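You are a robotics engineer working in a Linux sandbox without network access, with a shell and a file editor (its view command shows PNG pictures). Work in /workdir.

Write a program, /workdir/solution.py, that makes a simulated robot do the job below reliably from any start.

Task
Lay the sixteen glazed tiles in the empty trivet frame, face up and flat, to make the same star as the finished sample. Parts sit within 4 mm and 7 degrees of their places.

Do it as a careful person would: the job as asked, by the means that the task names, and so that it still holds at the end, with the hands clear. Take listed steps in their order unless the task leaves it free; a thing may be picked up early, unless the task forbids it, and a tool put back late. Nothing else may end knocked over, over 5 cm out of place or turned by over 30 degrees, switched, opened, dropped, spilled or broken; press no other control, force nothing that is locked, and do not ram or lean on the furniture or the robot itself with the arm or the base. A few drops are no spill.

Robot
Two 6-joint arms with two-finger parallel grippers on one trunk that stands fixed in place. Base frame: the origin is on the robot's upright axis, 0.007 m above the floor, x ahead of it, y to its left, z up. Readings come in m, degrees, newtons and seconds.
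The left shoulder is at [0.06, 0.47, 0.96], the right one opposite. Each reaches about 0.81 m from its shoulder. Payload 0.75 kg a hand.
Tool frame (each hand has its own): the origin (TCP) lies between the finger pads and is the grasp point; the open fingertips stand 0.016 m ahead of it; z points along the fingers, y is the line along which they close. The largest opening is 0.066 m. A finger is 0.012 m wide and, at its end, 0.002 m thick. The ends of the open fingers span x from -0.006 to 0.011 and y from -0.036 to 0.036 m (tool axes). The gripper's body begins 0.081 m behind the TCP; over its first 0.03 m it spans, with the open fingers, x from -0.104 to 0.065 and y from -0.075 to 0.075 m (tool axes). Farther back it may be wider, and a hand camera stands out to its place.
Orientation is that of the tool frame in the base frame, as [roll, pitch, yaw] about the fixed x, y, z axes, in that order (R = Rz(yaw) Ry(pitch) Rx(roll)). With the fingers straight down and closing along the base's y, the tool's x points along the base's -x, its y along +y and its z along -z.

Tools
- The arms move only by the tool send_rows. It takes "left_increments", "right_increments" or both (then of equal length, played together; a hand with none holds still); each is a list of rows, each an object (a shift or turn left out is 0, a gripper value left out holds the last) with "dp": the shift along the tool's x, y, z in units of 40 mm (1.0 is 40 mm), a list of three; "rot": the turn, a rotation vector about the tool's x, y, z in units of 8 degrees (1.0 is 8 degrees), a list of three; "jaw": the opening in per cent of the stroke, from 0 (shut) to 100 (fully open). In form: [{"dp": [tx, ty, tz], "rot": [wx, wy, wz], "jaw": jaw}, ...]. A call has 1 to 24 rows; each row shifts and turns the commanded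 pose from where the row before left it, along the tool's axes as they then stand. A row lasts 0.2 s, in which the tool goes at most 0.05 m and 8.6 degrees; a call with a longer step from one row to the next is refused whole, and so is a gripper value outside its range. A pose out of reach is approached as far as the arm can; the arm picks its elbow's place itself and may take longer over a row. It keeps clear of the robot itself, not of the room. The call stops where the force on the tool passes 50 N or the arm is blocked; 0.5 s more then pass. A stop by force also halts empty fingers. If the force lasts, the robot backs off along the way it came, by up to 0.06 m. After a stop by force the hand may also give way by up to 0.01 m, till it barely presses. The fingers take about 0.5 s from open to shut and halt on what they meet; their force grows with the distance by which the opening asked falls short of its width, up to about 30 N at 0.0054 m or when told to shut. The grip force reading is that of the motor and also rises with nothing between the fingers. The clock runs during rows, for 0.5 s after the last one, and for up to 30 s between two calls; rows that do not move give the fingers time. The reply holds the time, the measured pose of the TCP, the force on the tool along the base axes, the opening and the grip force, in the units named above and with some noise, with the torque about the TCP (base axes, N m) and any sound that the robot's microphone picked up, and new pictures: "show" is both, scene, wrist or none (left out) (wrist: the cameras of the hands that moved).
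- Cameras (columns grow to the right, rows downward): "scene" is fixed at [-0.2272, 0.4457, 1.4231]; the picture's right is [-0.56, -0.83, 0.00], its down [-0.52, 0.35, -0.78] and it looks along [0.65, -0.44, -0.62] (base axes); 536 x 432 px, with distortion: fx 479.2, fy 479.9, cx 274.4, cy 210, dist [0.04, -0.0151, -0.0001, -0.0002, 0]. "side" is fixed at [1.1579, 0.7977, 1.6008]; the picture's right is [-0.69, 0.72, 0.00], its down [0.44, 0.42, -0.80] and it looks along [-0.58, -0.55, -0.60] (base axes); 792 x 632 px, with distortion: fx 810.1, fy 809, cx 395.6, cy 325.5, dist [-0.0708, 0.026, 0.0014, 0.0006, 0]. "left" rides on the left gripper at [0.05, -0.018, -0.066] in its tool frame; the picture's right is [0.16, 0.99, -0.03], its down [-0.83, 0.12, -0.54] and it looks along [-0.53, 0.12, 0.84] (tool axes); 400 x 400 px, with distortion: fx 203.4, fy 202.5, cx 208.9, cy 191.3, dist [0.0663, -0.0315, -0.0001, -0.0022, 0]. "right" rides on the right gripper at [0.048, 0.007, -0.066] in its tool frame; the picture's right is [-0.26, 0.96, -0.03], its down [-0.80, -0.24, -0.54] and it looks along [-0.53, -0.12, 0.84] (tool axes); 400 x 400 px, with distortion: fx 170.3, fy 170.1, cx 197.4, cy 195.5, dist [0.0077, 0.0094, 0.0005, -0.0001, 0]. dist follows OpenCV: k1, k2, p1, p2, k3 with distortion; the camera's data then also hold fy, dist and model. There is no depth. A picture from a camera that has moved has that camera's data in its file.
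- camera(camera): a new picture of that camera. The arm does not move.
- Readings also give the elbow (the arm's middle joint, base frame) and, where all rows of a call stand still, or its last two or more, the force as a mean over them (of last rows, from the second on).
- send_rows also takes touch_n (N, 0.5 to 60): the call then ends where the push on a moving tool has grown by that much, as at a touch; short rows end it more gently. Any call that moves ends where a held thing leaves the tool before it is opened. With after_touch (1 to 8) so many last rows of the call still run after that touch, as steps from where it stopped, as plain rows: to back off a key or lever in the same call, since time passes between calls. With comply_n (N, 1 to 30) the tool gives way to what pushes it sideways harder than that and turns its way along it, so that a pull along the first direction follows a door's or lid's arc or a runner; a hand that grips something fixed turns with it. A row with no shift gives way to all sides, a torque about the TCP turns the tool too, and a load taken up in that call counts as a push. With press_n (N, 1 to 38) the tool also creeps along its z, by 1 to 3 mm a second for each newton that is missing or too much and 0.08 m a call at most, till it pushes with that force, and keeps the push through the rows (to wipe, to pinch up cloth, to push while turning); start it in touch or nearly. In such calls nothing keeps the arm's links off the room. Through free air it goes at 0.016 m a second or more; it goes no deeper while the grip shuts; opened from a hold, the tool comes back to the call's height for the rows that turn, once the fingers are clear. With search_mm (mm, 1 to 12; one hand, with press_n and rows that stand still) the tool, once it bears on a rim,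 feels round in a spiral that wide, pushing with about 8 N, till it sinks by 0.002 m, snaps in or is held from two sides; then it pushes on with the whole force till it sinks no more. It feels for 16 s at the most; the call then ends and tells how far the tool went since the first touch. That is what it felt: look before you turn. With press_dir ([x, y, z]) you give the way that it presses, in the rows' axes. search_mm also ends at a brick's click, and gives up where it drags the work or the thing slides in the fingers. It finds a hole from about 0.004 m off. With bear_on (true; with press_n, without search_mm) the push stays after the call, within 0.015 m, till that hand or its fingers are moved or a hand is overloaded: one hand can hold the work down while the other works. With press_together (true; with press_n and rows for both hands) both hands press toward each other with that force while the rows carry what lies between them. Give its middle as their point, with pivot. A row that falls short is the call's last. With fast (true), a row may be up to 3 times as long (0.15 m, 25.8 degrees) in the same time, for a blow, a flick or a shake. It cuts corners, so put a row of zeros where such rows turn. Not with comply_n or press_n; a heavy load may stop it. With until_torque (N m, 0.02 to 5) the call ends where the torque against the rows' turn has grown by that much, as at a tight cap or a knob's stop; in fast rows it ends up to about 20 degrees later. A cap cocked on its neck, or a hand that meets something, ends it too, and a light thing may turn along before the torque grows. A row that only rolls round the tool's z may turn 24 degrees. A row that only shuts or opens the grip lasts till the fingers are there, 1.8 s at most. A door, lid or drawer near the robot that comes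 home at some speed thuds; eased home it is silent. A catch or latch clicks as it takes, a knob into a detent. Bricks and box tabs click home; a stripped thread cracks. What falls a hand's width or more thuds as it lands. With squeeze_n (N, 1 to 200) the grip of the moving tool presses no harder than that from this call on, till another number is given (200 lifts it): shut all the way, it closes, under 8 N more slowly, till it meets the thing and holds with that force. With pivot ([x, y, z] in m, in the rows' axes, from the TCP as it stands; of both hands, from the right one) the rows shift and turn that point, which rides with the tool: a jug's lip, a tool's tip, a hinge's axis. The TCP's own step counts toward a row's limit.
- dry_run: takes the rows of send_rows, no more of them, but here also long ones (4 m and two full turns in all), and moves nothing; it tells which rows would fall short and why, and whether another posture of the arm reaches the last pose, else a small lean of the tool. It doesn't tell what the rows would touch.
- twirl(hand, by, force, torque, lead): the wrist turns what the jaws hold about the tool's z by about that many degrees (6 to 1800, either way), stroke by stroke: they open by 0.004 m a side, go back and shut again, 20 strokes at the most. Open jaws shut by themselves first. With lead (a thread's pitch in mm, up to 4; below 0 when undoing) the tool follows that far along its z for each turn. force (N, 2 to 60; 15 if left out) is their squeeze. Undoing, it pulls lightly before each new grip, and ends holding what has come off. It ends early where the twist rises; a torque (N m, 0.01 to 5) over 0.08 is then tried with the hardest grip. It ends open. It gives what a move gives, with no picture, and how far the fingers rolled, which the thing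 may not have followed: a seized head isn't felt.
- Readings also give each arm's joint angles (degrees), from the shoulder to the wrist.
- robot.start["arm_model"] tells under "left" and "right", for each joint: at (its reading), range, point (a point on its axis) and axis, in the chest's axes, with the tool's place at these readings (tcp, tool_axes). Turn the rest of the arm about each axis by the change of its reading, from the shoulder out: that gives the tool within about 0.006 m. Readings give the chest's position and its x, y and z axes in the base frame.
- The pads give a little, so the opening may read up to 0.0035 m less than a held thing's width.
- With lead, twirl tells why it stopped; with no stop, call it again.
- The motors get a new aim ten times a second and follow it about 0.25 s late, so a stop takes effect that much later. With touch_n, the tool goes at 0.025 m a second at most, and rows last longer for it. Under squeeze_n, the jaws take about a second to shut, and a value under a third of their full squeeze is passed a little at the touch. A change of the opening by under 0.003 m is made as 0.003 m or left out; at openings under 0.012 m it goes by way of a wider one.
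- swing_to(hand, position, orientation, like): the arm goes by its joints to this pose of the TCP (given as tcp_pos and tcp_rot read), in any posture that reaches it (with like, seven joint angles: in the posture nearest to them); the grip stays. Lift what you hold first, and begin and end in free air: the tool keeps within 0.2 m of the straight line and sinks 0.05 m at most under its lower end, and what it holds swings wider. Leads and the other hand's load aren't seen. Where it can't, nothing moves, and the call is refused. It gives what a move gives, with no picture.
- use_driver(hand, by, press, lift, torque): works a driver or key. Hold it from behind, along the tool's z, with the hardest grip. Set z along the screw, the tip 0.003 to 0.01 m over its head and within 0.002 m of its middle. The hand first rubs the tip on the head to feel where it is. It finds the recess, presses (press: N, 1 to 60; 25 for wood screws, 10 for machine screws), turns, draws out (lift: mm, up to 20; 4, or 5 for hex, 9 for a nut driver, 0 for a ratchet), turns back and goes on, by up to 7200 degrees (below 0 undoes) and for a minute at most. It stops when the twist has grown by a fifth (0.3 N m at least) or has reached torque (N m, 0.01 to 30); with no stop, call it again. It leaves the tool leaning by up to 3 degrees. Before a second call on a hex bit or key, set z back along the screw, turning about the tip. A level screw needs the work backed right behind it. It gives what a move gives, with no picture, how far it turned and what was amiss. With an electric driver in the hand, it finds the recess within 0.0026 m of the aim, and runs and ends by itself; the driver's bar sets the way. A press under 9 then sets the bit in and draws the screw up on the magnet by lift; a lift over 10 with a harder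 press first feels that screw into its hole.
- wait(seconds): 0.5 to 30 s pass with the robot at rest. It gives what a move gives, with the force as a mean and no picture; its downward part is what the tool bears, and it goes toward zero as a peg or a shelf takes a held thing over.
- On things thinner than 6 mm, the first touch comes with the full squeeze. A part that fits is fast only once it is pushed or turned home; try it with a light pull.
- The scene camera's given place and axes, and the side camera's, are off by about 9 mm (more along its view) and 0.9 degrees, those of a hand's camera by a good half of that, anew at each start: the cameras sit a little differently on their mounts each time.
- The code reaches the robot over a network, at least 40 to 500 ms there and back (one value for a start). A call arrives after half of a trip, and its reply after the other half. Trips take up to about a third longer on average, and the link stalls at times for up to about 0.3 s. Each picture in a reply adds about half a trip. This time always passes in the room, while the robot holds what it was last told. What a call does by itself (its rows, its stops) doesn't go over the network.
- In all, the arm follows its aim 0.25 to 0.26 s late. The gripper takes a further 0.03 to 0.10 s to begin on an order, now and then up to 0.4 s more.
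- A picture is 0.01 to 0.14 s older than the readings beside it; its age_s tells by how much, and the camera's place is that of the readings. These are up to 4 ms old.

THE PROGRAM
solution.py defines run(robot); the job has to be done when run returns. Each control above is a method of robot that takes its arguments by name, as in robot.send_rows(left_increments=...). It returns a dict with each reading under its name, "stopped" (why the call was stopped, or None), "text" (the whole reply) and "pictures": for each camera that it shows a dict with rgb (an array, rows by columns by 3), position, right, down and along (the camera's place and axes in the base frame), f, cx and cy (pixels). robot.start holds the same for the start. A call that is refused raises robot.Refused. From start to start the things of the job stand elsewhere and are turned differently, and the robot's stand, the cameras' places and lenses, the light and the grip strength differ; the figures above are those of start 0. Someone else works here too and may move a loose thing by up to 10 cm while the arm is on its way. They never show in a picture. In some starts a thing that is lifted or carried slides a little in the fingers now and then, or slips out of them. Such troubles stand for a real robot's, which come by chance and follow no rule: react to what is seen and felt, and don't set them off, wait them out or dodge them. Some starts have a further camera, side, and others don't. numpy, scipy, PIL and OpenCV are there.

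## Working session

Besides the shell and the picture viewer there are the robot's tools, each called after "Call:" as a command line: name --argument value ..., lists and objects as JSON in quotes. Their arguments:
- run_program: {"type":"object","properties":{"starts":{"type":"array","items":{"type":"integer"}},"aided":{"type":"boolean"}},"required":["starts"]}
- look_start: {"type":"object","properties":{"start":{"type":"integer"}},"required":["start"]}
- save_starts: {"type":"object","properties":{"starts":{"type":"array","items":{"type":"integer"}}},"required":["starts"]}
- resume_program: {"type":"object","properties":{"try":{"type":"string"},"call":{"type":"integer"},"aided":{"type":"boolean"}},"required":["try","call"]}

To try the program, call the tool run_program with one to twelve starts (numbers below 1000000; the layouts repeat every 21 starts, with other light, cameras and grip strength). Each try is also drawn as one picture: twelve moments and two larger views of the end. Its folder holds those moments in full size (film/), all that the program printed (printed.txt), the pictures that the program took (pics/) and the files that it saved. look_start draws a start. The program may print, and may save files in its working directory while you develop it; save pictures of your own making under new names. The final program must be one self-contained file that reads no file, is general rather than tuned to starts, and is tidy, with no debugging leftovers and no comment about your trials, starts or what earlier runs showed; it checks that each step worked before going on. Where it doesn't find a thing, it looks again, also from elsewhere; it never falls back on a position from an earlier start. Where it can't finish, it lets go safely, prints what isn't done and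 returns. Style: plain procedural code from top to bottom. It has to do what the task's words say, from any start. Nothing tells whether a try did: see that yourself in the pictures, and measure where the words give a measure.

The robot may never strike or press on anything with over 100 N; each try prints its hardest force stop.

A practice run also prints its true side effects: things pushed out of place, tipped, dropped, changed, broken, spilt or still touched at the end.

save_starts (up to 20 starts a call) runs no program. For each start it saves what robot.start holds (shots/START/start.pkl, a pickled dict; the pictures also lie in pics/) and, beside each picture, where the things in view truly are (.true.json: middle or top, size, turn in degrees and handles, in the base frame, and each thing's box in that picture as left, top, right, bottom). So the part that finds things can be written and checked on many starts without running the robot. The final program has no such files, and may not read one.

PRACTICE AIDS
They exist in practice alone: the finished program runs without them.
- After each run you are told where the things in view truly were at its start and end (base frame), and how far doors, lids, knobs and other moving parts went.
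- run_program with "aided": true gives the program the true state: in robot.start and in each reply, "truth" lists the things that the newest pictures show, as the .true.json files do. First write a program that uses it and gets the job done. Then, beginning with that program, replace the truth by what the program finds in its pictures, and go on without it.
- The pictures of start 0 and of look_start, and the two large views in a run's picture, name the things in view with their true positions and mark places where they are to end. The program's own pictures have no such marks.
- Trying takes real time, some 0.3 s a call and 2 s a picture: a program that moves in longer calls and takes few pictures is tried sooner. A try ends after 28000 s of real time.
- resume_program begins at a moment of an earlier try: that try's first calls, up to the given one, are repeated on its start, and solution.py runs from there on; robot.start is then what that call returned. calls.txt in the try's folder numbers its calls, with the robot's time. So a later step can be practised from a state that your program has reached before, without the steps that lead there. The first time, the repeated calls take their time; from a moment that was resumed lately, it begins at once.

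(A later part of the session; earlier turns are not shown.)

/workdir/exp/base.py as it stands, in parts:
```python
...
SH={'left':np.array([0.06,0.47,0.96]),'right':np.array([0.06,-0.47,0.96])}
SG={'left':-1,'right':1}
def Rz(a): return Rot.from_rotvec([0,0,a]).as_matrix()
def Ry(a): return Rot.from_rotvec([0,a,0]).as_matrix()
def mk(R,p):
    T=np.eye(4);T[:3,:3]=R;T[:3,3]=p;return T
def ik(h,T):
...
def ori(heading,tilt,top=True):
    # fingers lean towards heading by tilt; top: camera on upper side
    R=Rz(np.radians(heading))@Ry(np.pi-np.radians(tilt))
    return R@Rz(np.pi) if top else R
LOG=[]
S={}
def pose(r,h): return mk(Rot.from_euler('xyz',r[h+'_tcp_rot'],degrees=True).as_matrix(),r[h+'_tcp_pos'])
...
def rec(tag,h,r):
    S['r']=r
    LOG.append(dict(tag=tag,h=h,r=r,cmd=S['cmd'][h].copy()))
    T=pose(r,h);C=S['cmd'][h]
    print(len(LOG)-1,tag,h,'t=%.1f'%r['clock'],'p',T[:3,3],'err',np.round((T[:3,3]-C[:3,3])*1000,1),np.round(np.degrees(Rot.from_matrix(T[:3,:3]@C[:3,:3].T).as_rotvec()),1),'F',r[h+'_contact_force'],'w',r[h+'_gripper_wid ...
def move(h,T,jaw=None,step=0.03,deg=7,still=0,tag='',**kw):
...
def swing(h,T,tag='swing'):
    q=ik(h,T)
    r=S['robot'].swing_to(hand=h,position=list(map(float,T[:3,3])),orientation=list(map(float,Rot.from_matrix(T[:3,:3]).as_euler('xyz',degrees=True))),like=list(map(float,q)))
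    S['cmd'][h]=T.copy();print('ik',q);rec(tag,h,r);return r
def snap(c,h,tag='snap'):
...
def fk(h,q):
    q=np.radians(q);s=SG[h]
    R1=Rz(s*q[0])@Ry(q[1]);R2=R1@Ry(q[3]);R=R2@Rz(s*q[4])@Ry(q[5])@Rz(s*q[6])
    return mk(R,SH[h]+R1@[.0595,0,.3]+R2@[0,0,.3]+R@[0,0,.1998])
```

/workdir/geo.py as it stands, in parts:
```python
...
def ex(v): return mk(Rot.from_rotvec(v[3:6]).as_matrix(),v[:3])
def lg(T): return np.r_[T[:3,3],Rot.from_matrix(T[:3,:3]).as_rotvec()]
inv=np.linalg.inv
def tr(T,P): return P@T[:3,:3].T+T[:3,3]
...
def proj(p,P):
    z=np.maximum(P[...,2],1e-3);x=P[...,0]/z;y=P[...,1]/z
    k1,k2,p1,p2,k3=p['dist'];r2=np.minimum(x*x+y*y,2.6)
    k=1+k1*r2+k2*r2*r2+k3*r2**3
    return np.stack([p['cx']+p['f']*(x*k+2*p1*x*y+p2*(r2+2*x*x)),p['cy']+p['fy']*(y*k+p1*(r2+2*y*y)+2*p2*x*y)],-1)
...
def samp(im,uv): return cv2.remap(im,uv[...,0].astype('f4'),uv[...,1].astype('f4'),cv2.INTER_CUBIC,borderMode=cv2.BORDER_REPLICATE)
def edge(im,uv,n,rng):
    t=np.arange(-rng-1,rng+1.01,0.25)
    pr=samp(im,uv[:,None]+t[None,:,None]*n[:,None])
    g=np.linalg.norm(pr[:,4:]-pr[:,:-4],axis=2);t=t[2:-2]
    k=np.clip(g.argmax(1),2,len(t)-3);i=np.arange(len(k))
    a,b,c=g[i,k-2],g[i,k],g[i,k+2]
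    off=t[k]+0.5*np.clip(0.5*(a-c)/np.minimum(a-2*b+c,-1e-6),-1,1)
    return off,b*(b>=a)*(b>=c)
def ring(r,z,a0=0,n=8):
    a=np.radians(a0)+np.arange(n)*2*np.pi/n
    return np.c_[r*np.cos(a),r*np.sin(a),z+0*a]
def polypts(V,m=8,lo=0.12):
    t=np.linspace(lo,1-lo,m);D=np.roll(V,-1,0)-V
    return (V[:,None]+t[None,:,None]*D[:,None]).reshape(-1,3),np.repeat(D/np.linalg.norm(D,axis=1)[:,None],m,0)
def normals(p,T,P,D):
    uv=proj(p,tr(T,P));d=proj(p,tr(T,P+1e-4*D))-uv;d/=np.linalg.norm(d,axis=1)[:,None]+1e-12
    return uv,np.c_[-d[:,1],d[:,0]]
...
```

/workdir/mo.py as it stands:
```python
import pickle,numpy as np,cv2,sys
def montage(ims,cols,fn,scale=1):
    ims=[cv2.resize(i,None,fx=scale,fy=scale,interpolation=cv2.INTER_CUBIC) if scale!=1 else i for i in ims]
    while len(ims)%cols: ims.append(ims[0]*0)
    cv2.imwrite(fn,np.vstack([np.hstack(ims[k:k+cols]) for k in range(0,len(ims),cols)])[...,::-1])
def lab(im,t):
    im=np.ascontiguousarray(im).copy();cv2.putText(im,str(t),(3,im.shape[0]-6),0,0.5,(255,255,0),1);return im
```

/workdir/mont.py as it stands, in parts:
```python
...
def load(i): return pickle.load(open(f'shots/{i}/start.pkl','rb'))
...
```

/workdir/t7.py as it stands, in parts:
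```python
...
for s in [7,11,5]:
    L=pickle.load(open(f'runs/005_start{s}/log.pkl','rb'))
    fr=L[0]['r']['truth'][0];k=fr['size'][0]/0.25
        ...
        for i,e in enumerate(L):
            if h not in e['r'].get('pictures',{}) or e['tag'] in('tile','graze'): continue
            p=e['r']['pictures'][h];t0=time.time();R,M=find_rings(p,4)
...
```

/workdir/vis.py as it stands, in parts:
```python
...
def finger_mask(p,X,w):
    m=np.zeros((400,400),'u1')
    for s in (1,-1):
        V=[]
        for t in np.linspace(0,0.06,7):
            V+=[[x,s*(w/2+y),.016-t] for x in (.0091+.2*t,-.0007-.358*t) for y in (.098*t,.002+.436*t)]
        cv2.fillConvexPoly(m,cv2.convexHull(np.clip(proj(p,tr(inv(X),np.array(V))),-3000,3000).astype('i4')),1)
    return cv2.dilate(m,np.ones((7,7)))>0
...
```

```bash
cd /workdir; cat > t8.py <<'E'
import sys;sys.path.insert(0,'exp')
from base import ik,fk,SH,SG,Ry
from geo import *
np.set_printoptions(precision=2,suppress=True,linewidth=170)
D=pickle.load(open('kin.pkl','rb'));J=[0,1,3,4,5,6]
def torque(h,q):
    q=np.radians(q);s=SG[h]
    R0=Rz(s*q[0]);R1=R0@Ry(q[1]);R2=R1@Ry(q[3]);R3=R2@Rz(s*q[4]);R4=R3@Ry(q[5]);R=R4@Rz(s*q[6])
    E=R1@[.0595,0,.3];W=E+R2@[0,0,.3]
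    ms=[(0.8,R1@[.01,0,.22],1),(0.32,E+R2@[0,0,.1],2),(0.42,E+R2@[0,0,.25],2),(0.12,W+R4@[0,0,.047],4),(0.6,W+R@[-.024,0,.105],5)]
    ax=[s*R0[:,2],R0[:,1],R0[:,1],s*R2[:,2],R3[:,1],s*R[:,2]];pt=[0*E,0*E,E,W,W,W]
    return np.array([sum(np.cross(c-pt[j],[0,0,-9.81*m])@ax[j] for m,c,k in ms if k>=j) for j in range(6)])
for key,d in D.items():
    h=key[1];Q=np.array([ik(h,a) for a,_,_ in d]);TQ=np.array([torque(h,q) for q in Q]);F=d[0][2]
    print(key,len(d),TQ.min(0),TQ.max(0))
    for name,sc,sb,sw in [('off',1e-4,1e-4,1e-4),('off+c',3,1e-4,1e-4),('off+b',1e-4,1,1e-4),('off+c+b',3,1,1e-4),('+base',3,1,1)]:
        sig=np.r_[[3]*6,np.array([1,.1,.2,1,1,1])*sc,[sb]*6,[1]*3,[.3]*3,[.5+3*sw]*3,sw,sw,.4,.3]
        def res(x):
            o=[]
            for q,t,(a,true,_) in zip(Q,TQ,d):
                q=q.copy();q[J]+=x[:6]+x[6:12]*t+x[12:18]*np.tanh(t/0.03)
                T=fk(h,q)@ex(np.r_[x[18:21]/1000,np.radians(x[21:24])])
                M=inv(F)@true;M[:3,3]+=(M@[.05,0,-.066,1])[:3]*x[30]/100
                e=lg(inv(F@ex(np.r_[x[24:27]/1000,np.radians(x[27:30])])@M)@T)
                o.append(np.r_[e[:3]*1000/0.3,np.degrees(e[3:])/0.08])
            return np.r_[np.concatenate(o),x/sig]
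        r=least_squares(res,np.zeros(31),x_scale=sig,max_nfev=5)
        r=least_squares(res,r.x,loss='soft_l1',x_scale=sig,max_nfev=12)
        e=r.fun[:-31].reshape(-1,6)*np.r_[[.3]*3,[.08]*3]
        print('  ',name.ljust(8),1.48*np.median(abs(e),0),*( ['o',r.x[:6],'c',r.x[7:12],'b',r.x[15:18],r.x[30:]] if 'c' in name else []))
E
time python3 t8.py
```

```text
(7, 'left') 18 [ 0.    6.07  3.33 -0.26  0.03 -0.  ] [0.   8.9  3.56 0.19 0.21 0.  ]
   off      [0.27 0.25 0.14 0.05 0.09 0.03]
   off+c    [0.24 0.26 0.15 0.07 0.09 0.03] o [-0.9   0.28 -0.17  1.16  1.63 -1.72] c [-0.01 -0.02  0.21  0.27  0.05] b [-0.  0.  0.] [0.46]
   off+b    [0.29 0.28 0.15 0.05 0.09 0.03]
   off+c+b  [0.24 0.31 0.14 0.06 0.08 0.03] o [-0.9   0.25 -0.14  1.16  1.48 -1.72] c [-0.01 -0.03  0.24  0.1   0.02] b [-0.02  0.17  0.06] [0.46]
   +base    [0.37 0.23 0.09 0.07 0.05 0.03]
(7, 'right') 14 [ 0.    5.17  3.34 -0.22  0.03 -0.  ] [0.   8.94 3.57 0.13 0.21 0.  ]
   off      [0.35 0.41 0.37 0.05 0.11 0.04]
   off+c    [0.27 0.39 0.34 0.05 0.08 0.05] o [-0.29 -0.31  0.71  1.38 -0.25 -0.58] c [ 0.01 -0.23  0.15 -0.43  0.19] b [0. 0. 0.] [0.45]
   off+b    [0.35 0.41 0.39 0.06 0.12 0.04]
   off+c+b  [0.29 0.39 0.32 0.05 0.1  0.04] o [-0.29 -0.26  0.72  1.38 -0.45 -0.58] c [ 0.01 -0.26 -0.14 -0.67  0.04] b [0.03 0.22 0.14] [0.47]
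   +base    [0.26 0.26 0.25 0.05 0.09 0.03]
(11, 'left') 21 [ 0.    5.33  3.41 -0.13  0.02 -0.  ] [0.   9.2  3.63 0.23 0.17 0.01]
   off      [0.35 0.49 0.31 0.06 0.1  0.05]
   off+c    [0.31 0.52 0.32 0.07 0.09 0.05] o [ 1.33  0.01  0.88 -3.09 -1.66 -2.93] c [ 0.   -0.18 -0.05  0.25 -0.27] b [-0. -0. -0.] [0.15]
   off+b    [0.36 0.51 0.32 0.07 0.1  0.05]
   off+c+b  [0.3  0.54 0.23 0.09 0.09 0.05] o [ 1.31 -0.2   1.02 -3.1  -1.61 -2.97] c [ 0.02 -0.23  0.34  0.3  -0.02] b [-0.04 -0.03 -0.11] [0.2]
   +base    [0.34 0.21 0.14 0.06 0.1  0.05]
(11, 'right') 15 [ 0.    7.33  3.45 -0.22 -0.   -0.01] [0.   9.25 3.62 0.26 0.17 0.01]
   off      [0.16 0.23 0.11 0.06 0.05 0.06]
   off+c    [0.14 0.19 0.09 0.07 0.05 0.05] o [ 0.01 -0.2  -0.09  0.33 -0.81  1.16] c [ 0.01  0.12 -0.26  0.07 -0.26] b [ 0. -0. -0.] [0.27]
   off+b    [0.14 0.25 0.12 0.06 0.05 0.07]
   off+c+b  [0.15 0.25 0.09 0.07 0.03 0.06] o [ 0.01 -0.2  -0.21  0.31 -0.73  1.17] c [ 0.01  0.15 -0.29  0.32 -0.06] b [ 0.03 -0.07 -0.21] [0.28]
   +base    [0.17 0.17 0.09 0.06 0.03 0.04]
(5, 'left') 15 [ 0.    7.35  3.48 -0.17  0.05 -0.  ] [0.   9.43 3.66 0.23 0.25 0.01]
   off      [0.22 0.11 0.39 0.07 0.11 0.02]
   off+c    [0.23 0.2  0.36 0.05 0.1  0.02] o [-1.87  0.04  0.07  3.78  2.55 -2.67] c [-0.01 -0.15 -0.04  0.37 -0.3 ] b [-0. -0. -0.] [0.46]
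   off+b    [0.21 0.13 0.36 0.06 0.11 0.02]
   off+c+b  [0.25 0.19 0.33 0.05 0.1  0.02] o [-1.87  0.07 -0.    3.77  2.67 -2.67] c [-0.02 -0.14  0.32  0.34 -0.03] b [-0.07 -0.1  -0.11] [0.45]
   +base    [0.11 0.17 0.18 0.05 0.08 0.03]
(5, 'right') 22 [ 0.    4.98  3.12 -0.27  0.01 -0.  ] [0.   8.59 3.53 0.18 0.18 0.  ]
   off      [0.23 0.19 0.24 0.06 0.06 0.04]
   off+c    [0.21 0.2  0.35 0.06 0.06 0.05] o [-1.02 -0.32 -0.45  3.34 -1.67 -1.54] c [0.05 0.03 0.18 0.53 0.24] b [-0.  0.  0.] [0.34]
   off+b    [0.26 0.2  0.24 0.04 0.07 0.04]
   off+c+b  [0.2  0.17 0.35 0.05 0.06 0.05] o [-1.01 -0.27 -0.45  3.33 -1.72 -1.53] c [0.05 0.05 0.44 0.39 0.05] b [-0.05  0.05  0.2 ] [0.31]
   +base    [0.24 0.18 0.39 0.05 0.07 0.04]
real	0m29.911s
user	0m29.746s
sys	0m0.102s
```

```bash
cd /workdir; cat > t9.py <<'E'
import sys;sys.path.insert(0,'exp')
from base import ik,fk,SH,SG,Ry
from vis import *
np.set_printoptions(precision=2,suppress=True,linewidth=170)
D=pickle.load(open('kin.pkl','rb'));J=[0,1,3,4,5,6];XS=pickle.load(open('X.pkl','rb'))
def tfk(h,q,x):
    q=np.array(q,float);q[J]+=x[:6];return fk(h,q)@ex(np.r_[x[6:9]/1000,np.radians(x[9:12])])
cal={}
for key,d in D.items():
    h=key[1];Q=np.array([ik(h,a) for a,_,_ in d]);sig=np.r_[[3]*6,[1]*3,[.3]*3]
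    def res(x): return np.r_[np.concatenate([lg(inv(t)@tfk(h,q,x))*np.r_[[3000]*3,[700]*3] for q,(a,t,_) in zip(Q,d)]),x/sig]
    cal[key]=least_squares(res,least_squares(res,np.zeros(12)).x,loss='soft_l1').x
def outline(kind,w,z):
    if kind=='square': return ring(w/2**.5,z,0,4)
    a=w/2/np.sin(np.pi/8);b=w/2/np.cos(np.pi/8)
    return np.array([[a,0,z],[0,b,z],[-a,0,z],[0,-b,z]])
GAM=float(sys.argv[1])
ims=[]
for s in [7,11,5]:
    L=pickle.load(open(f'runs/005_start{s}/log.pkl','rb'));k=L[0]['r']['truth'][0]['size'][0]/.25;out={}
    for i,e in enumerate(L):
        if e['tag'] not in('tile','graze'): continue
        h=e['h'];p=e['r']['pictures'][h];X=XS[s,h];Tt=pose(e['r'],h);q=e['r'][h+'_joint angles']
        C=Tt@inv(fk(h,q))@tfk(h,q,cal[s,h])@X;fm=finger_mask(p,X,.066);im=255*(p['rgb'].astype('f4')/255)**GAM
        for t in L[0]['r']['truth'][1:]:
            kind=t['name'].split()[1];w=k*(.0405 if kind=='square' else .0284)
            T=inv(C)@mk(Rz(np.radians(t['yaw'])),np.array(t['centre'])+[0,0,.0064*k])
            P,Dd=polypts(outline(kind,w,0),16,.15);uv,n=normals(p,T,P,Dd)
            if not((uv>8).all() and (uv<392).all()) or np.linalg.norm(T[:3,3])>.16: continue
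            ok=~fm[uv[:,1].astype(int),uv[:,0].astype(int)]
            if ok.reshape(4,-1).sum(1).min()<6: continue
            T0=T
            for rng in [5,3,1.5,1]:
                P,Dd=polypts(outline(kind,w,0),16,.15);uv,n=normals(p,T,P,Dd);off,st=edge(im,uv,n,rng);qq=uv+off[:,None]*n
                r=least_squares(lambda v:((proj(p,tr(T@ex([v[0],v[1],0,0,0,v[2]]),polypts(outline(kind,w+v[3],0),16,.15)[0]))-qq)*n).sum(1)[ok],np.zeros(4),loss='cauchy',f_scale=rng/3)
                v=r.x;T=T@ex([v[0],v[1],0,0,0,v[2]]);w+=v[3]
            cam=inv(T)[:3,3];ang=np.degrees(np.arctan2(np.hypot(*cam[:2]),cam[2]))
            out.setdefault(t['name'][:-5],[]).append((round(w/k*1000,2),int(ang)))
            if e['tag']=='graze':
                # side profiles, as height on the vertical plane through the top edge
                V=outline(kind,w,0)
                for a in range(4):
                    A,B=V[a],V[(a+1)%4];d=(B-A)/np.linalg.norm(B-A);N=np.array([d[1],-d[0],0]);sl=(cam-A)@N/cam[2]
                    if sl<.3: continue
                    zz=np.arange(3,-20,-.1)*1e-3*k;uu=np.arange(-4,46,.1)*1e-3*k
                    G=A+uu[None,:,None]*d+zz[:,None,None]*np.array([0,0,1])
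                    pa=samp(p['rgb'],proj(p,tr(T,G)));pr=pa[:,120:380].astype('f4').mean(1);g=np.linalg.norm(pr[4:]-pr[:-4],axis=1)
                    pk=[(round(zz[j+2]/k*1000,1),int(g[j])) for j in range(1,len(g)-1) if g[j]==g[max(0,j-4):j+5].max() and g[j]>3]
                    print(s,i,t['name'],'slope %.2f'%sl,[(float(a),b) for a,b in pk])
                    for yy in (30,30+134): pa[yy,::4]=(0,255,255)
                    for xx in (40,40+int(np.linalg.norm(B-A)/k*1e4)): pa[::4,xx]=(0,255,255)
                    ims.append(lab(pa,'%s %.2f'%(kind,sl)))
    for kk,v in sorted(out.items()): print(s,kk,np.median([a for a,b in v if b<30]),[(float(a),b) for a,b in v][:9])
montage(ims[:18],3,'v/z.png')
E
python3 t9.py 1; python3 t9.py 2.2 | grep -v slope | cut -c1-40
```

```text
7 42 yellow square tile slope 0.82 [(-0.0, 64), (-1.6, 38), (-3.9, 10), (-9.4, 4), (-11.0, 10), (-12.6, 14), (-13.8, 4), (-14.9, 5), (-16.0, 4), (-18.9, 3)]
7 45 yellow square tile slope 1.45 [(0.1, 50), (-2.9, 7), (-8.1, 3), (-10.0, 5), (-12.6, 12), (-15.4, 9), (-18.2, 18)]
7 45 yellow square tile slope 0.72 [(-0.0, 33), (-2.7, 5), (-5.6, 3), (-8.8, 6), (-10.6, 7), (-12.8, 6)]
7 45 blue diamond tile slope 0.37 [(2.2, 4), (-0.0, 45), (-2.7, 8), (-3.8, 8), (-12.3, 8)]
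7 45 blue diamond tile slope 0.89 [(-0.0, 97), (-1.5, 29), (-3.7, 47), (-9.6, 4), (-10.9, 11), (-12.7, 14), (-16.5, 7), (-18.4, 5)]
7 90 white diamond tile slope 0.91 [(1.5, 46), (-0.1, 72), (-2.3, 19), (-9.3, 6), (-11.2, 4), (-12.2, 3), (-14.3, 6), (-16.1, 4)]
7 blue diamond 26.990000000000002 [(27.06, 7), (28.22, 31), (26.92, 7), (27.19, 48), (26.73, 9), (27.66, 34), (27.3, 9)]
7 green square 39.405 [(39.63, 28), (39.41, 7), (39.38, 8), (39.4, 9), (39.76, 31)]
7 red square 39.285 [(38.86, 9), (39.71, 10)]
7 white diamond 28.42 [(28.61, 30), (28.37, 7), (28.56, 29), (28.18, 9), (28.47, 10), (28.35, 32), (28.61, 35), (28.92, 58)]
7 yellow square 40.33 [(40.33, 7), (40.76, 20), (40.29, 6), (39.79, 48), (41.11, 63)]
11 42 green square tile slope 0.30 [(-0.0, 8)]
11 42 green square tile slope 0.73 [(-0.0, 39), (-1.7, 20), (-3.9, 22), (-9.7, 4), (-11.5, 9), (-18.3, 3)]
11 45 green square tile slope 1.46 [(0.1, 57), (-3.1, 26), (-10.3, 12), (-13.0, 10), (-15.8, 9), (-17.9, 7)]
11 45 green square tile slope 0.42 [(-0.0, 44), (-2.6, 12), (-12.1, 14)]
11 45 blue diamond tile slope 0.88 [(-0.0, 75), (-1.5, 18), (-3.6, 26), (-9.3, 3), (-10.9, 5), (-12.5, 9), (-15.2, 4), (-16.9, 3)]
11 45 blue diamond tile slope 0.94 [(-0.0, 51), (-1.4, 33), (-3.6, 36), (-9.1, 5), (-10.9, 11), (-12.9, 8)]
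11 87 red square tile slope 1.53 [(1.6, 4), (0.3, 41), (-0.7, 32), (-3.0, 16), (-4.2, 4), (-7.9, 3), (-10.1, 10), (-11.6, 5), (-12.8, 21), (-13.9, 4), (-15.1, 4), (-17.0, 4), (-18.4, 4)]
11 87 red square tile slope 0.32 [(1.2, 3), (-0.8, 6), (-9.7, 3)]
11 87 green square tile slope 0.58 [(1.9, 25), (-0.0, 56), (-2.3, 52), (-8.0, 4), (-10.4, 26), (-12.9, 3), (-14.6, 3)]
11 90 yellow square tile slope 1.82 [(-0.1, 63), (-1.2, 9), (-2.4, 9), (-7.5, 4), (-9.3, 17), (-11.0, 8), (-12.1, 25), (-13.2, 8), (-14.4, 11), (-16.4, 4), (-19.2, 8)]
11 90 yellow square tile slope 0.35 [(0.2, 16), (-2.0, 12), (-12.2, 3), (-15.7, 9), (-19.6, 6)]
11 90 white diamond tile slope 0.72 [(1.8, 8), (-0.0, 72), (-2.3, 62), (-7.7, 4), (-9.3, 20), (-10.8, 24), (-13.0, 3), (-14.6, 3)]
11 blue diamond 26.759999999999998 [(26.74, 5), (26.65, 24), (26.73, 5), (29.46, 31), (26.78, 25), (26.63, 32), (26.85, 5), (26.69, 49), (27.72, 6)]
11 green square 39.394999999999996 [(39.25, 5), (39.02, 21), (43.03, 49), (42.62, 62), (39.54, 6), (40.0, 33), (39.81, 11), (39.63, 45)]
11 red square 39.230000000000004 [(39.13, 26), (39.06, 4), (40.69, 31), (39.33, 24), (39.75, 6), (40.37, 38), (44.71, 62)]
11 white diamond 28.085 [(28.06, 26), (28.08, 4), (27.95, 25), (28.36, 32), (28.41, 29), (28.95, 38), (28.1, 6), (28.09, 5), (28.24, 34)]
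11 yellow square 40.005 [(39.84, 5), (40.17, 5), (40.29, 37), (39.94, 65)]
5 42 green square tile slope 0.57 [(1.3, 6), (-0.0, 70), (-2.0, 11), (-4.3, 16), (-12.7, 15)]
5 42 green square tile slope 0.36 [(1.5, 3), (-0.0, 31), (-1.5, 5), (-2.8, 10), (-4.7, 15), (-11.4, 18)]
5 45 blue diamond tile slope 0.85 [(-0.0, 94), (-1.6, 16), (-3.9, 34), (-9.6, 3), (-11.1, 5), (-12.7, 8), (-15.8, 3)]
7 blue diamond 26.92 [(26.96, 7), (27.97
7 green square 39.235 [(39.47, 28), (39.
7 red square 39.13 [(38.81, 9), (39.45, 
7 white diamond 28.185000000000002 [(28.
7 yellow square 40.15 [(40.15, 7), (40.6
11 blue diamond 26.57 [(26.56, 5), (26.4
11 green square 39.144999999999996 [(39.
11 red square 39.075 [(38.9, 26), (38.9,
11 white diamond 27.83 [(27.74, 26), (27
11 yellow square 39.665 [(39.39, 5), (39Traceback (most recent call last):
  File "/workdir/t9.py", line 51, in <module>
    for xx in (40,40+int(np.linalg.norm(B-A)/k*1e4)): pa[::4,xx]=(0,255,255)
                                                      ~~^^^^^^^^
IndexError: index 534 is out of bounds for axis 1 with size 500
Traceback (most recent call last):
  File "/workdir/t9.py", line 51, in <module>
    for xx in (40,40+int(np.linalg.norm(B-A)/k*1e4)): pa[::4,xx]=(0,255,255)
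                                                      ~~^^^^^^^^
IndexError: index 531 is out of bounds for axis 1 with size 500
```

View /workdir/v/z.png

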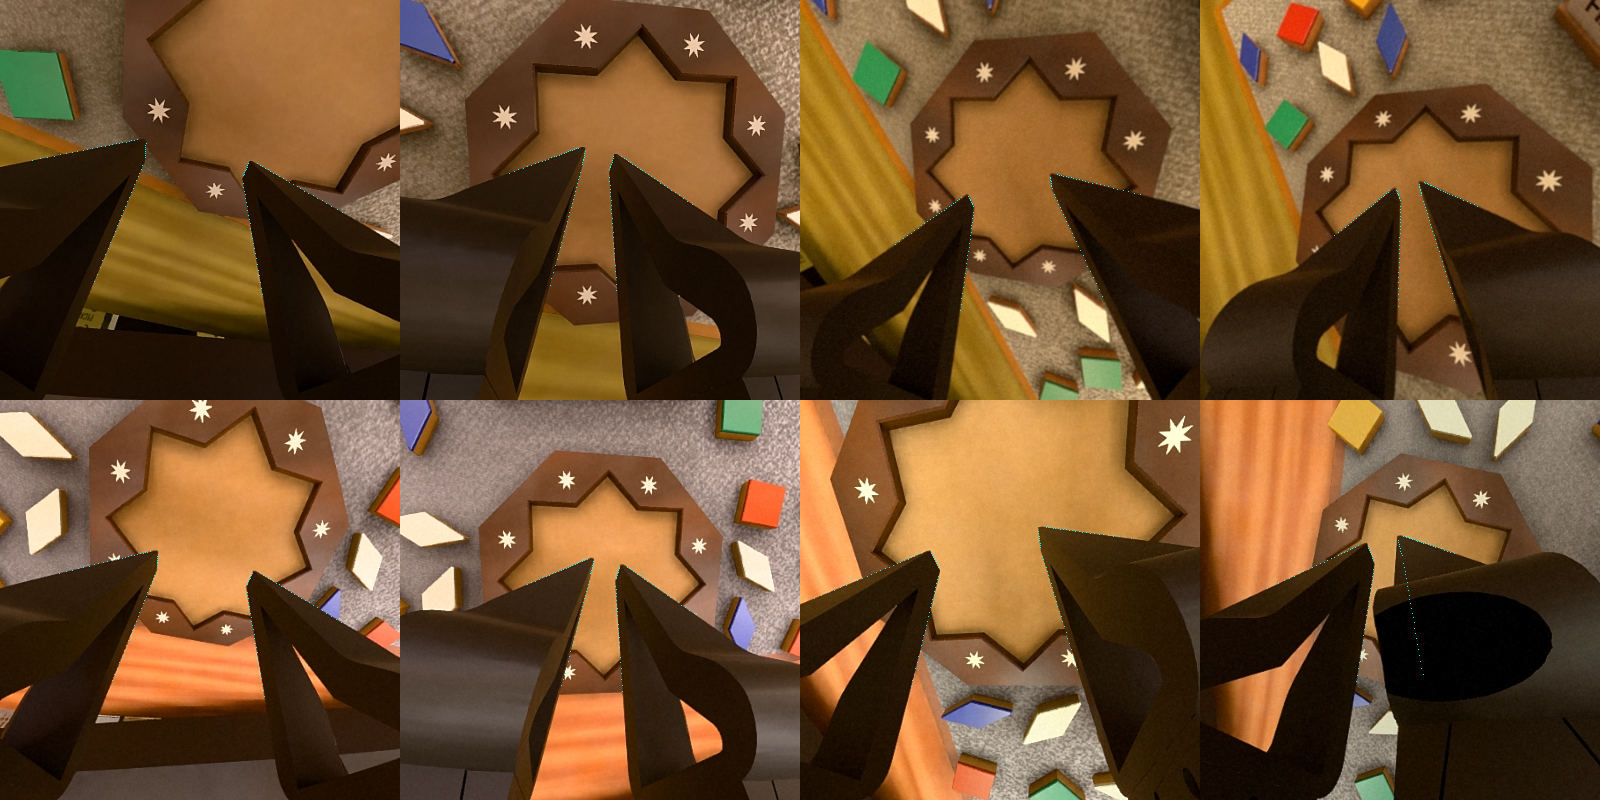

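```bash
cd /workdir; sed -i 's/for xx in (40,40+int(np.linalg.norm(B-A)\/k\*1e4))/for xx in (40,min(499,40+int(np.linalg.norm(B-A)\/k*1e4)))/' t9.py
python3 - <<'E'
s=open('t9.py').read()
s=s.replace("            if e['tag']=='graze':","""            if ang<15 and e['tag']=='tile':
                gg=np.arange(-.036,.036,.00024)*k;G=np.stack(list(np.meshgrid(gg,gg))+[np.zeros((len(gg),len(gg)))],-1)
                tops.append(lab(samp(p['rgb'],proj(p,tr(T,G))),(s,i)))
            if e['tag']=='graze':""").replace("ims=[]","ims=[];tops=[]")+"montage(tops[:24],6,'v/z2.png')\n"
open('t9.py','w').write(s)
E
python3 t9.py 1 >/dev/null
```

```text
(no output)
```

View /workdir/v/z.png

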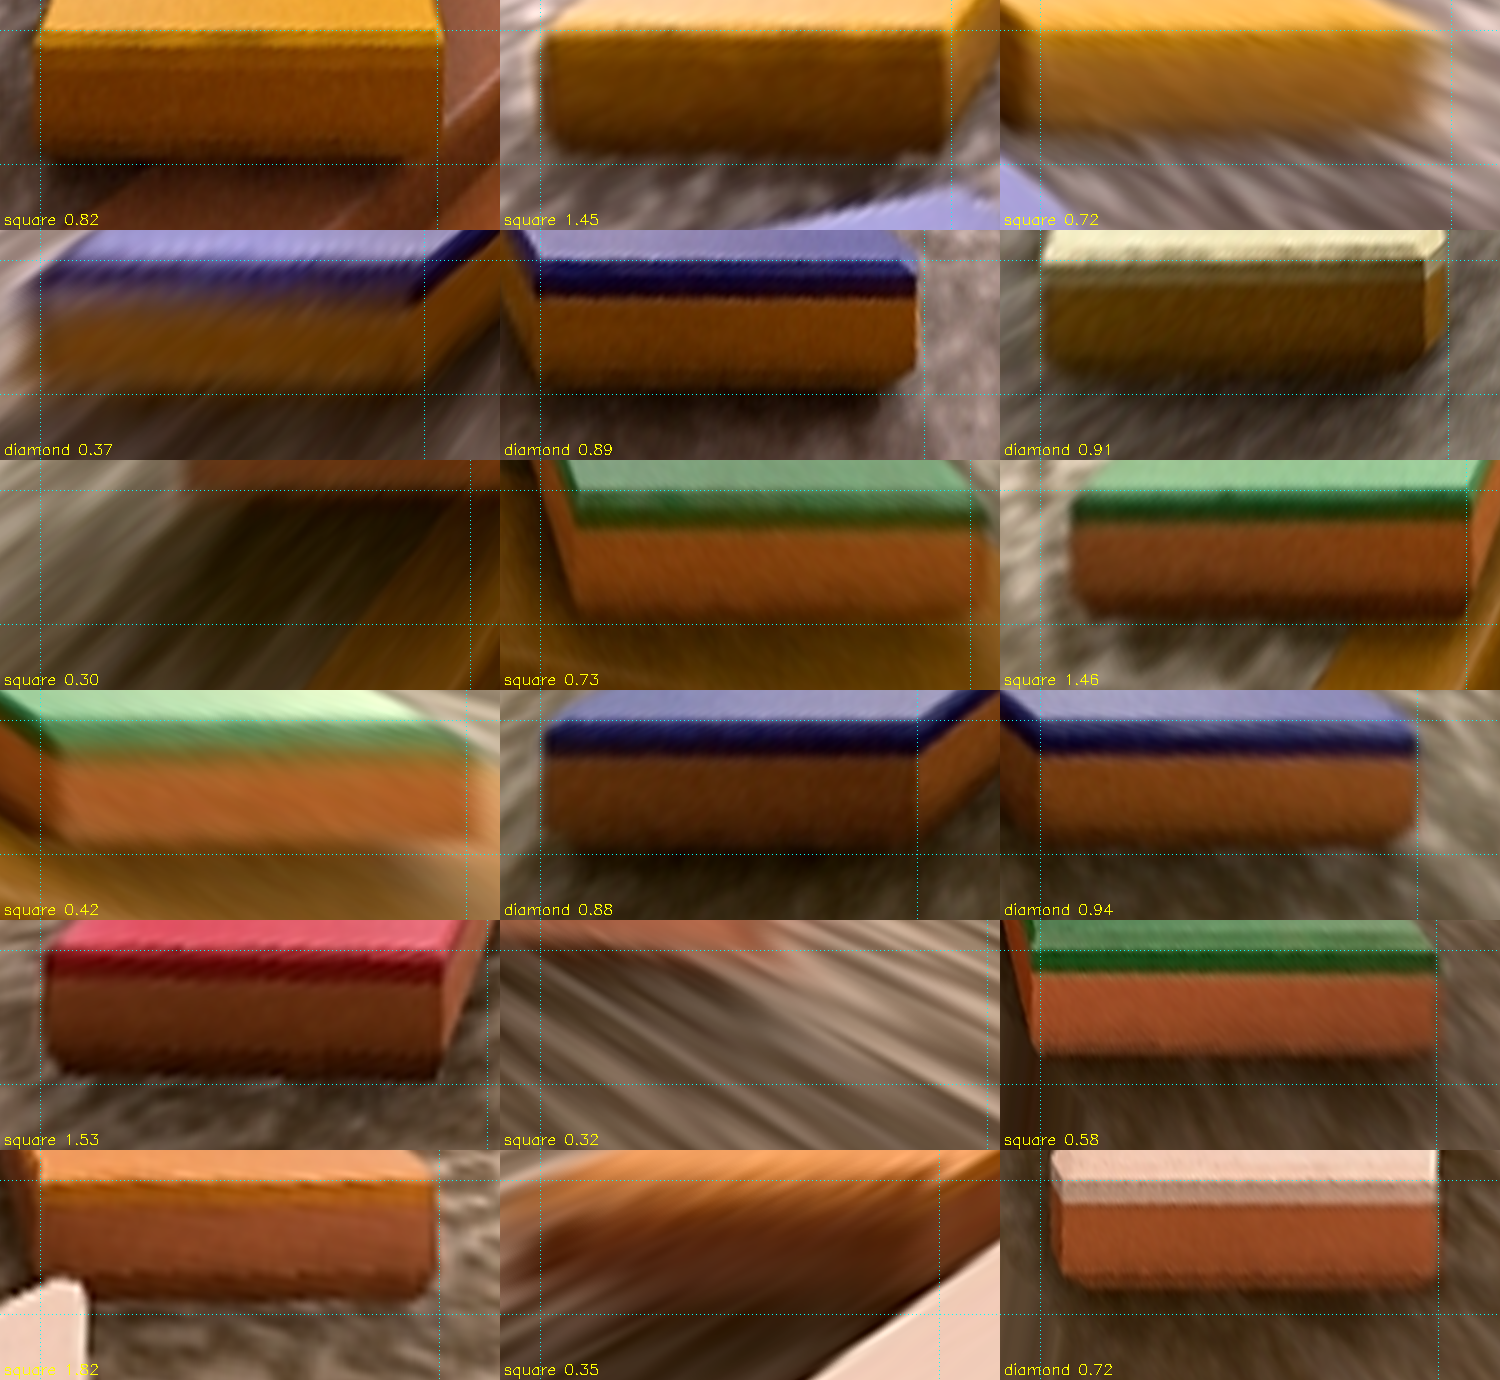

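View /workdir/v/z2.png

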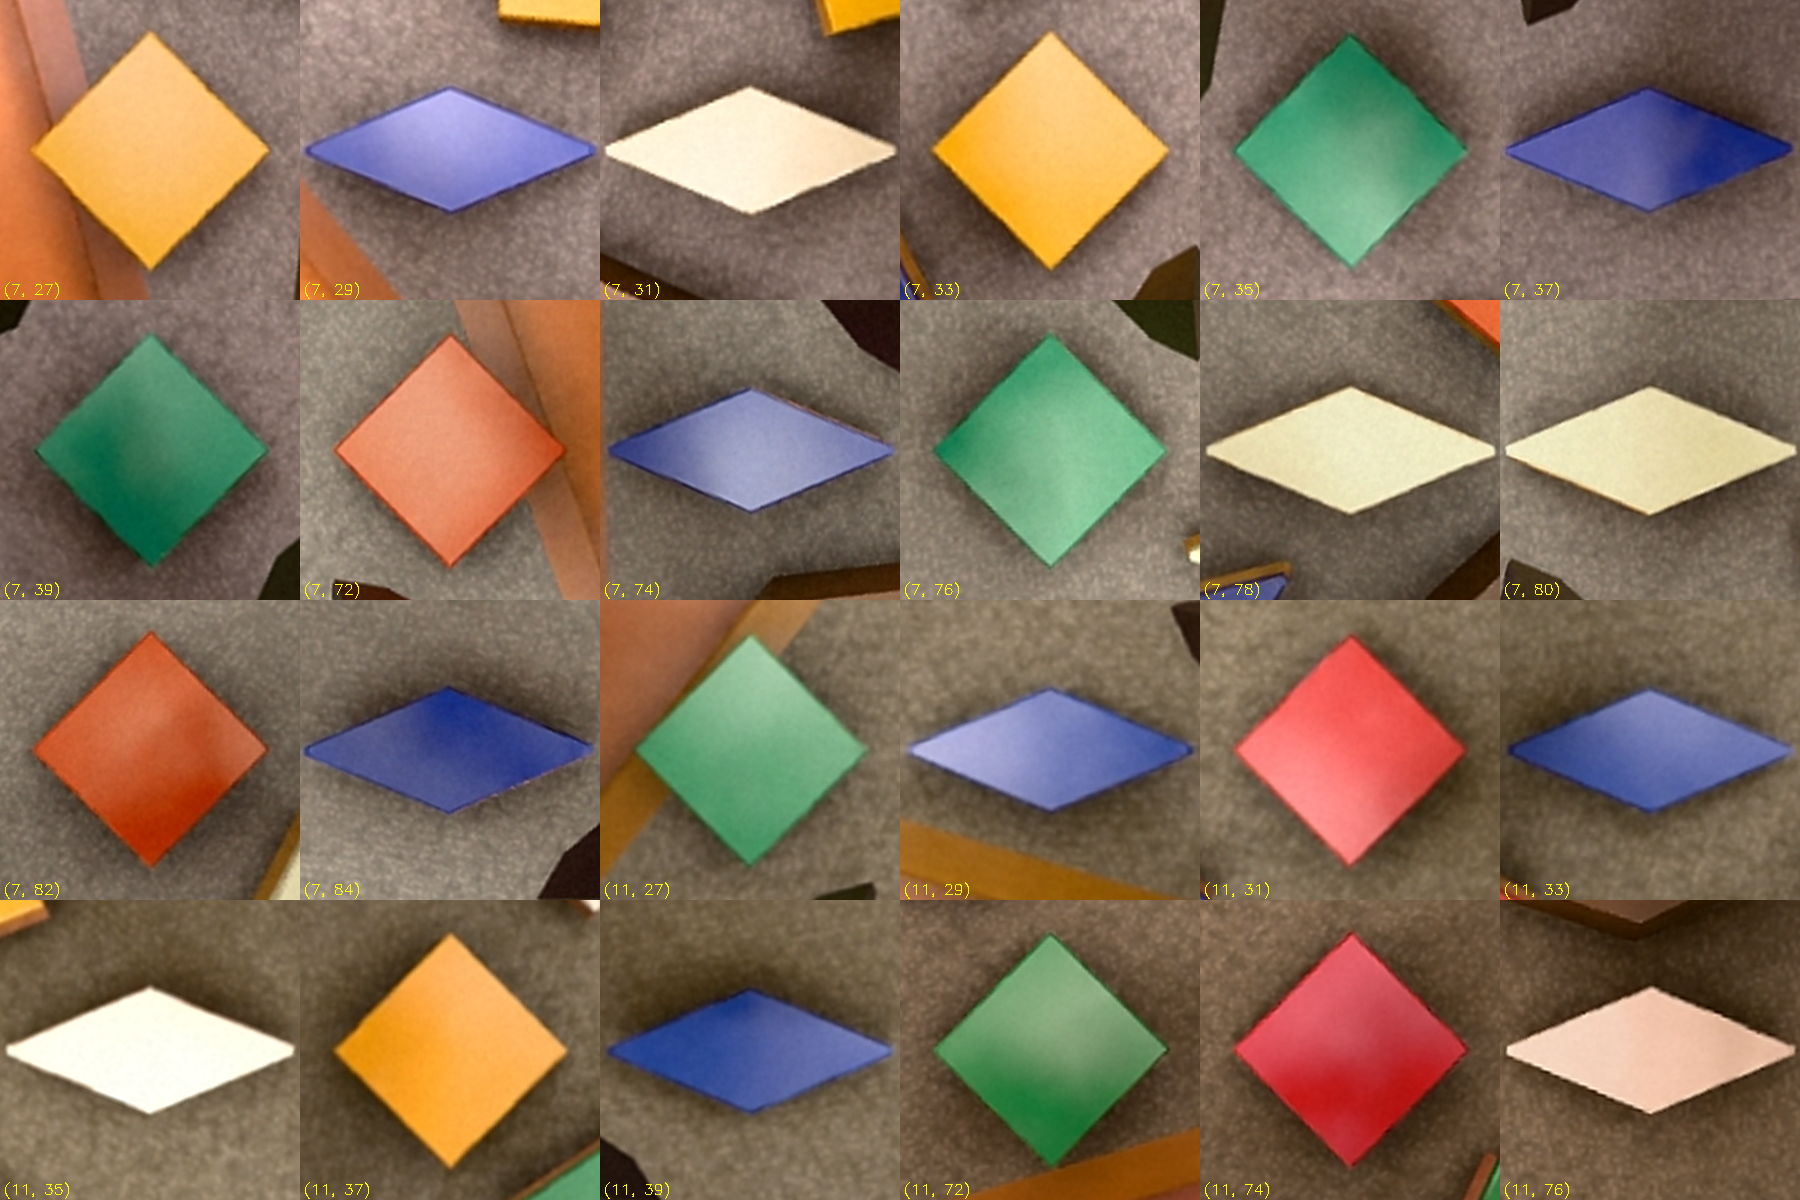

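```bash
cd /workdir; python3 - <<'E'
s=open('exp/base.py').read()
s=s.replace("    print(len(LOG)-1,tag","    if 0: print(len(LOG)-1,tag").replace("print('ik',q);","")
s+='''
J=[0,1,3,4,5,6]
def fuse(r,h):
    q=np.array(r[h+'_joint angles'],float);T=fk(h,q);A=[]
    for j in J:
        d=q.copy();d[j]+=0.01;U=fk(h,d);A.append(np.r_[(U[:3,3]-T[:3,3])/7e-5,np.degrees(Rot.from_matrix(U[:3,:3]@T[:3,:3].T).as_rotvec())/0.05]/0.01)
    A=np.array(A).T;U=pose(r,h);b=np.r_[(U[:3,3]-T[:3,3])/7e-5,np.degrees(Rot.from_matrix(U[:3,:3]@T[:3,:3].T).as_rotvec())/0.05]
    q[J]+=np.linalg.solve(A.T@A+np.eye(6)/0.035**2,A.T@b);return q
'''
open('exp/base.py','w').write(s)
E
cat > exp/e3.py <<'E'
def main(robot):
    h='left'
    move('right',mk(ori(0,0,False),[0.33,-0.35,1.03]),tag='park')
    swing(h,mk(ori(-25,28),[0.48,0.03,0.92]))
    move(h,mk(ori(-25,28),[0.49,0.02,0.86]),still=2)
    q=ik(h,S['cmd'][h])
    dead=np.array([.2,1.5,0,.7,.1,.3,.2]);one=np.array([1,1,0,-1,1,1,1])
    for st,n in [(0.03,22),(0.08,12),(0.3,5)]:
        for s in (-1,1):
            q=q+s*dead*one
            for i in range(n):
                q=q+s*st*one;move(h,fk(h,q),tag='s%.2f'%(s*st),still=1)
    rng=np.random.default_rng(0);q0=q.copy()
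    for mode in ['lin2','lin8','exp']:
        for k in range(6):
            q=q0-one*(3+rng.uniform(0,1,7));move(h,fk(h,q),tag='back',step=.01)
            fr={'lin2':np.linspace(0,1,3)[1:],'lin8':np.linspace(0,1,9)[1:],'exp':1-(1-np.linspace(0,1,15)[1:])**2.5}[mode]
            rows=[];C=S['cmd'][h]
            for f in fr:
                T=fk(h,q+(q0-q)*f);M=np.linalg.inv(C)@T;C=T
                rows.append({'dp':list(map(float,M[:3,3]/.04)),'rot':list(map(float,np.degrees(Rot.from_matrix(M[:3,:3]).as_rotvec())/8))})
            r=robot.send_rows(left_increments=rows);S['cmd'][h]=T;rec(mode,h,r)
            if k<2: move(h,T,tag='rest',still=2)
E
cat exp/base.py exp/e3.py > solution.py
cat > t10.py <<'E'
import sys;sys.path.insert(0,'exp')
from base import *
L=pickle.load(open(sys.argv[1]+'/log.pkl','rb'))[3:]
Q=np.array([fuse(e['r'],'left')[J] for e in L]);C=np.array([ik('left',e['cmd'])[J] for e in L]);tags=[e['tag'] for e in L]
f=lambda a:' '.join('%d'%round(x*100) for x in a)
for t in dict.fromkeys(tags[1:]):
    i=np.array([k for k in range(len(L)) if tags[k]==t])
    print(t)
    for j in range(5):
        if t[0]=='s' or t=='rest': print(' ',j,'dq',f(Q[i,j]-Q[i-1,j]),'| e',f((C-Q)[i[-5:],j]))
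        else: print(' ',j,'e',f((C-Q)[i[:8],j]))
E
```

```text
(no output)
```

Call:
run_program --starts '[11]'

```text
start 11: the program ran to its end; ended at 182 s after 123 calls; force stops 0; side effects: none; picture: runs/006_start11/film.png
truly, at the start (base frame, m): empty trivet frame middle [0.545, 0.024, 0.763], turned -51.0 degrees; green square tile middle [0.669, 0.303, 0.761], turned -20.0 degrees; red square tile middle [0.508, 0.287, 0.761], turned 124.0 degrees; green square tile middle [0.413, 0.218, 0.761], turned -38.0 degrees; yellow square tile middle [0.613, 0.285, 0.761], turned -31.0 degrees; green square tile middle [0.674, -0.128, 0.761], turned -88.0 degrees; red square tile middle [0.503, -0.216, 0.761], turned 126.0 degrees; green square tile middle [0.435, -0.21, 0.761], turned 106.0 degrees; yellow square tile middle [0.602, -0.123, 0.761], turned 167.0 degrees; blue diamond tile middle [0.523, 0.217, 0.761], turned -39.0 degrees; white diamond tile middle [0.58, -0.253, 0.761], turned -82.0 degrees; blue diamond tile middle [0.668, 0.204, 0.761], turned -97.0 degrees; white diamond tile middle [0.529, -0.124, 0.761], turned 178.0 degrees; blue diamond tile middle [0.432, 0.314, 0.761], turned 74.0 degrees; white diamond tile middle [0.598, 0.218, 0.761], turned -145.0 degrees; blue diamond tile middle [0.661, -0.217, 0.761], turned 0.0 degrees
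truly, at the end (base frame, m): empty trivet frame middle [0.545, 0.024, 0.763], turned -51.0 degrees; green square tile middle [0.669, 0.303, 0.761], turned -20.0 degrees; red square tile middle [0.508, 0.287, 0.761], turned 124.0 degrees; green square tile middle [0.413, 0.218, 0.761], turned -38.0 degrees; yellow square tile middle [0.613, 0.285, 0.761], turned -31.0 degrees; green square tile middle [0.674, -0.128, 0.761], turned -88.0 degrees; red square tile middle [0.503, -0.216, 0.761], turned 126.0 degrees; green square tile middle [0.435, -0.21, 0.761], turned 106.0 degrees; yellow square tile middle [0.602, -0.123, 0.761], turned 167.0 degrees; blue diamond tile middle [0.523, 0.217, 0.761], turned -39.0 degrees; white diamond tile middle [0.58, -0.253, 0.761], turned -82.0 degrees; blue diamond tile middle [0.668, 0.204, 0.761], turned -97.0 degrees; white diamond tile middle [0.529, -0.124, 0.761], turned 178.0 degrees; blue diamond tile middle [0.432, 0.314, 0.761], turned 74.0 degrees; white diamond tile middle [0.598, 0.218, 0.761], turned -145.0 degrees; blue diamond tile middle [0.661, -0.217, 0.761], turned 0.0 degrees
```

```bash
cd /workdir; python3 t10.py runs/006_start11
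```

```text
s-0.03
  0 dq -21 0 0 -12 0 0 0 -11 -7 0 0 0 -6 -8 0 -8 0 -4 0 -2 0 0 | e -14 -17 -18 -21 -24
  1 dq -1 0 0 0 0 2 0 -1 1 -2 2 0 1 -2 0 2 0 -3 0 -9 0 0 | e -221 -224 -218 -221 -224
  2 dq -24 -1 0 32 0 -4 0 -2 -2 4 -4 5 -1 1 0 -1 0 41 0 2 0 0 | e -35 -32 -31 -28 -25
  3 dq 7 1 0 -44 0 14 0 1 14 -38 0 2 -2 -1 0 3 0 -20 0 0 0 0 | e 3 0 -3 -6 -9
  4 dq 1 1 0 -40 0 6 0 -1 7 -3 3 -5 0 2 0 -2 0 -58 0 0 0 0 | e 0 -3 -5 -8 -11
s0.03
  0 dq 0 1 -1 0 0 0 13 0 7 0 0 5 9 0 10 0 -2 0 0 1 0 4 | e 8 11 13 16 15
  1 dq 0 0 0 0 0 0 -2 -1 3 0 1 -4 4 0 -3 0 18 0 0 3 0 7 | e -36 -33 -33 -30 -34
  2 dq 0 0 -1 0 0 0 0 1 -4 0 -1 -19 -4 0 2 0 -37 0 0 -19 0 -1 | e -87 -90 -74 -77 -79
  3 dq -10 -10 19 0 0 0 1 0 1 0 -2 0 -2 0 2 0 59 0 0 0 0 0 | e -4 -1 2 5 8
  4 dq 2 -2 1 0 0 0 0 -9 17 0 9 11 -2 0 2 0 29 0 0 21 0 -1 | e 15 18 0 3 6
s-0.08
  0 dq -28 -3 0 0 0 -5 -18 -4 -15 -6 -1 -10 | e -11 -4 -6 -13 -10
  1 dq -3 2 0 1 -1 -35 -2 0 -14 -6 2 -2 | e -210 -203 -206 -216 -222
  2 dq 24 8 0 -2 2 78 0 0 1 -2 0 1 | e -55 -48 -38 -30 -23
  3 dq 29 10 -37 0 0 -23 -1 1 -1 0 -57 2 | e -47 -53 -61 -12 -22
  4 dq -19 0 -2 1 -1 -59 1 -1 -9 0 0 1 | e -9 -7 -15 -23 -32
s0.08
  0 dq 1 0 15 12 8 6 12 1 0 7 6 14 | e 18 26 27 29 23
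  1 dq 1 -1 1 -3 10 0 2 2 13 1 5 16 | e -19 -24 -16 -14 -22
  2 dq -30 0 2 -10 -12 0 -1 0 -20 2 -1 -20 | e -105 -93 -103 -110 -98
  3 dq 30 0 1 -4 0 0 1 50 0 -1 -1 43 | e -25 -17 -9 0 -35
  4 dq 8 0 0 11 9 1 -1 6 13 0 0 19 | e 27 22 30 38 28
s-0.30
  0 dq -11 -41 -24 -40 -7 | e -17 -6 -12 -2 -25
  1 dq 8 -21 -10 -37 -49 | e -210 -219 -239 -232 -213
  2 dq -10 65 7 57 68 | e 12 -23 0 -26 -65
  3 dq -51 -21 -9 -52 -70 | e -24 -33 -54 -32 8
  4 dq 11 -58 10 -84 -55 | e -44 -16 -56 -2 23
s0.30
  0 dq 14 43 13 33 25 | e 11 -2 14 11 16
  1 dq -3 25 6 46 23 | e -30 -25 -1 -16 -10
  2 dq 3 -97 1 -50 -11 | e -167 -100 -131 -111 -129
  3 dq 5 35 41 32 38 | e 43 38 26 25 17
  4 dq -3 121 0 29 19 | e 86 -5 24 25 36
back
  0 e -6 9 -7 11 -1 3 -3 -2
  1 e -205 -224 -259 -187 -201 -216 -215 -229
  2 e -26 -1 54 -100 -41 -27 -43 8
  3 e -24 -65 -63 -42 -48 -19 -18 -18
  4 e -16 -41 -88 15 -29 -34 13 -39
lin2
  0 e -17 4 -22 -20 -5 -5
  1 e -7 5 -36 -3 -79 -33
  2 e -149 -143 -73 -191 -33 -132
  3 e 37 -14 16 47 16 29
  4 e 66 52 0 106 -6 76
rest
  0 dq 0 0 1 1 -1 0 | e 4 6 13 26 19
  1 dq 0 10 10 -1 3 0 | e -6 -20 -58 -24 -51
  2 dq 0 -17 -18 1 -3 0 | e -126 -111 -50 -99 -67
  3 dq 3 -1 37 13 0 0 | e -13 -3 -6 6 18
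  4 dq 0 12 12 1 0 0 | e 40 34 5 43 7
lin8
  0 e 7 14 14 22 10 2
  1 e -10 -58 -17 -20 3 3
  2 e -129 -49 -129 -96 -151 -160
  3 e 35 8 37 -5 15 43
  4 e 46 6 44 17 56 53
exp
  0 e 25 19 8 19 22 30
  1 e -21 -51 -11 -23 -31 -37
  2 e -102 -67 -131 -94 -80 -81
  3 e 6 18 36 28 -23 -14
  4 e 43 7 55 22 6 4
```

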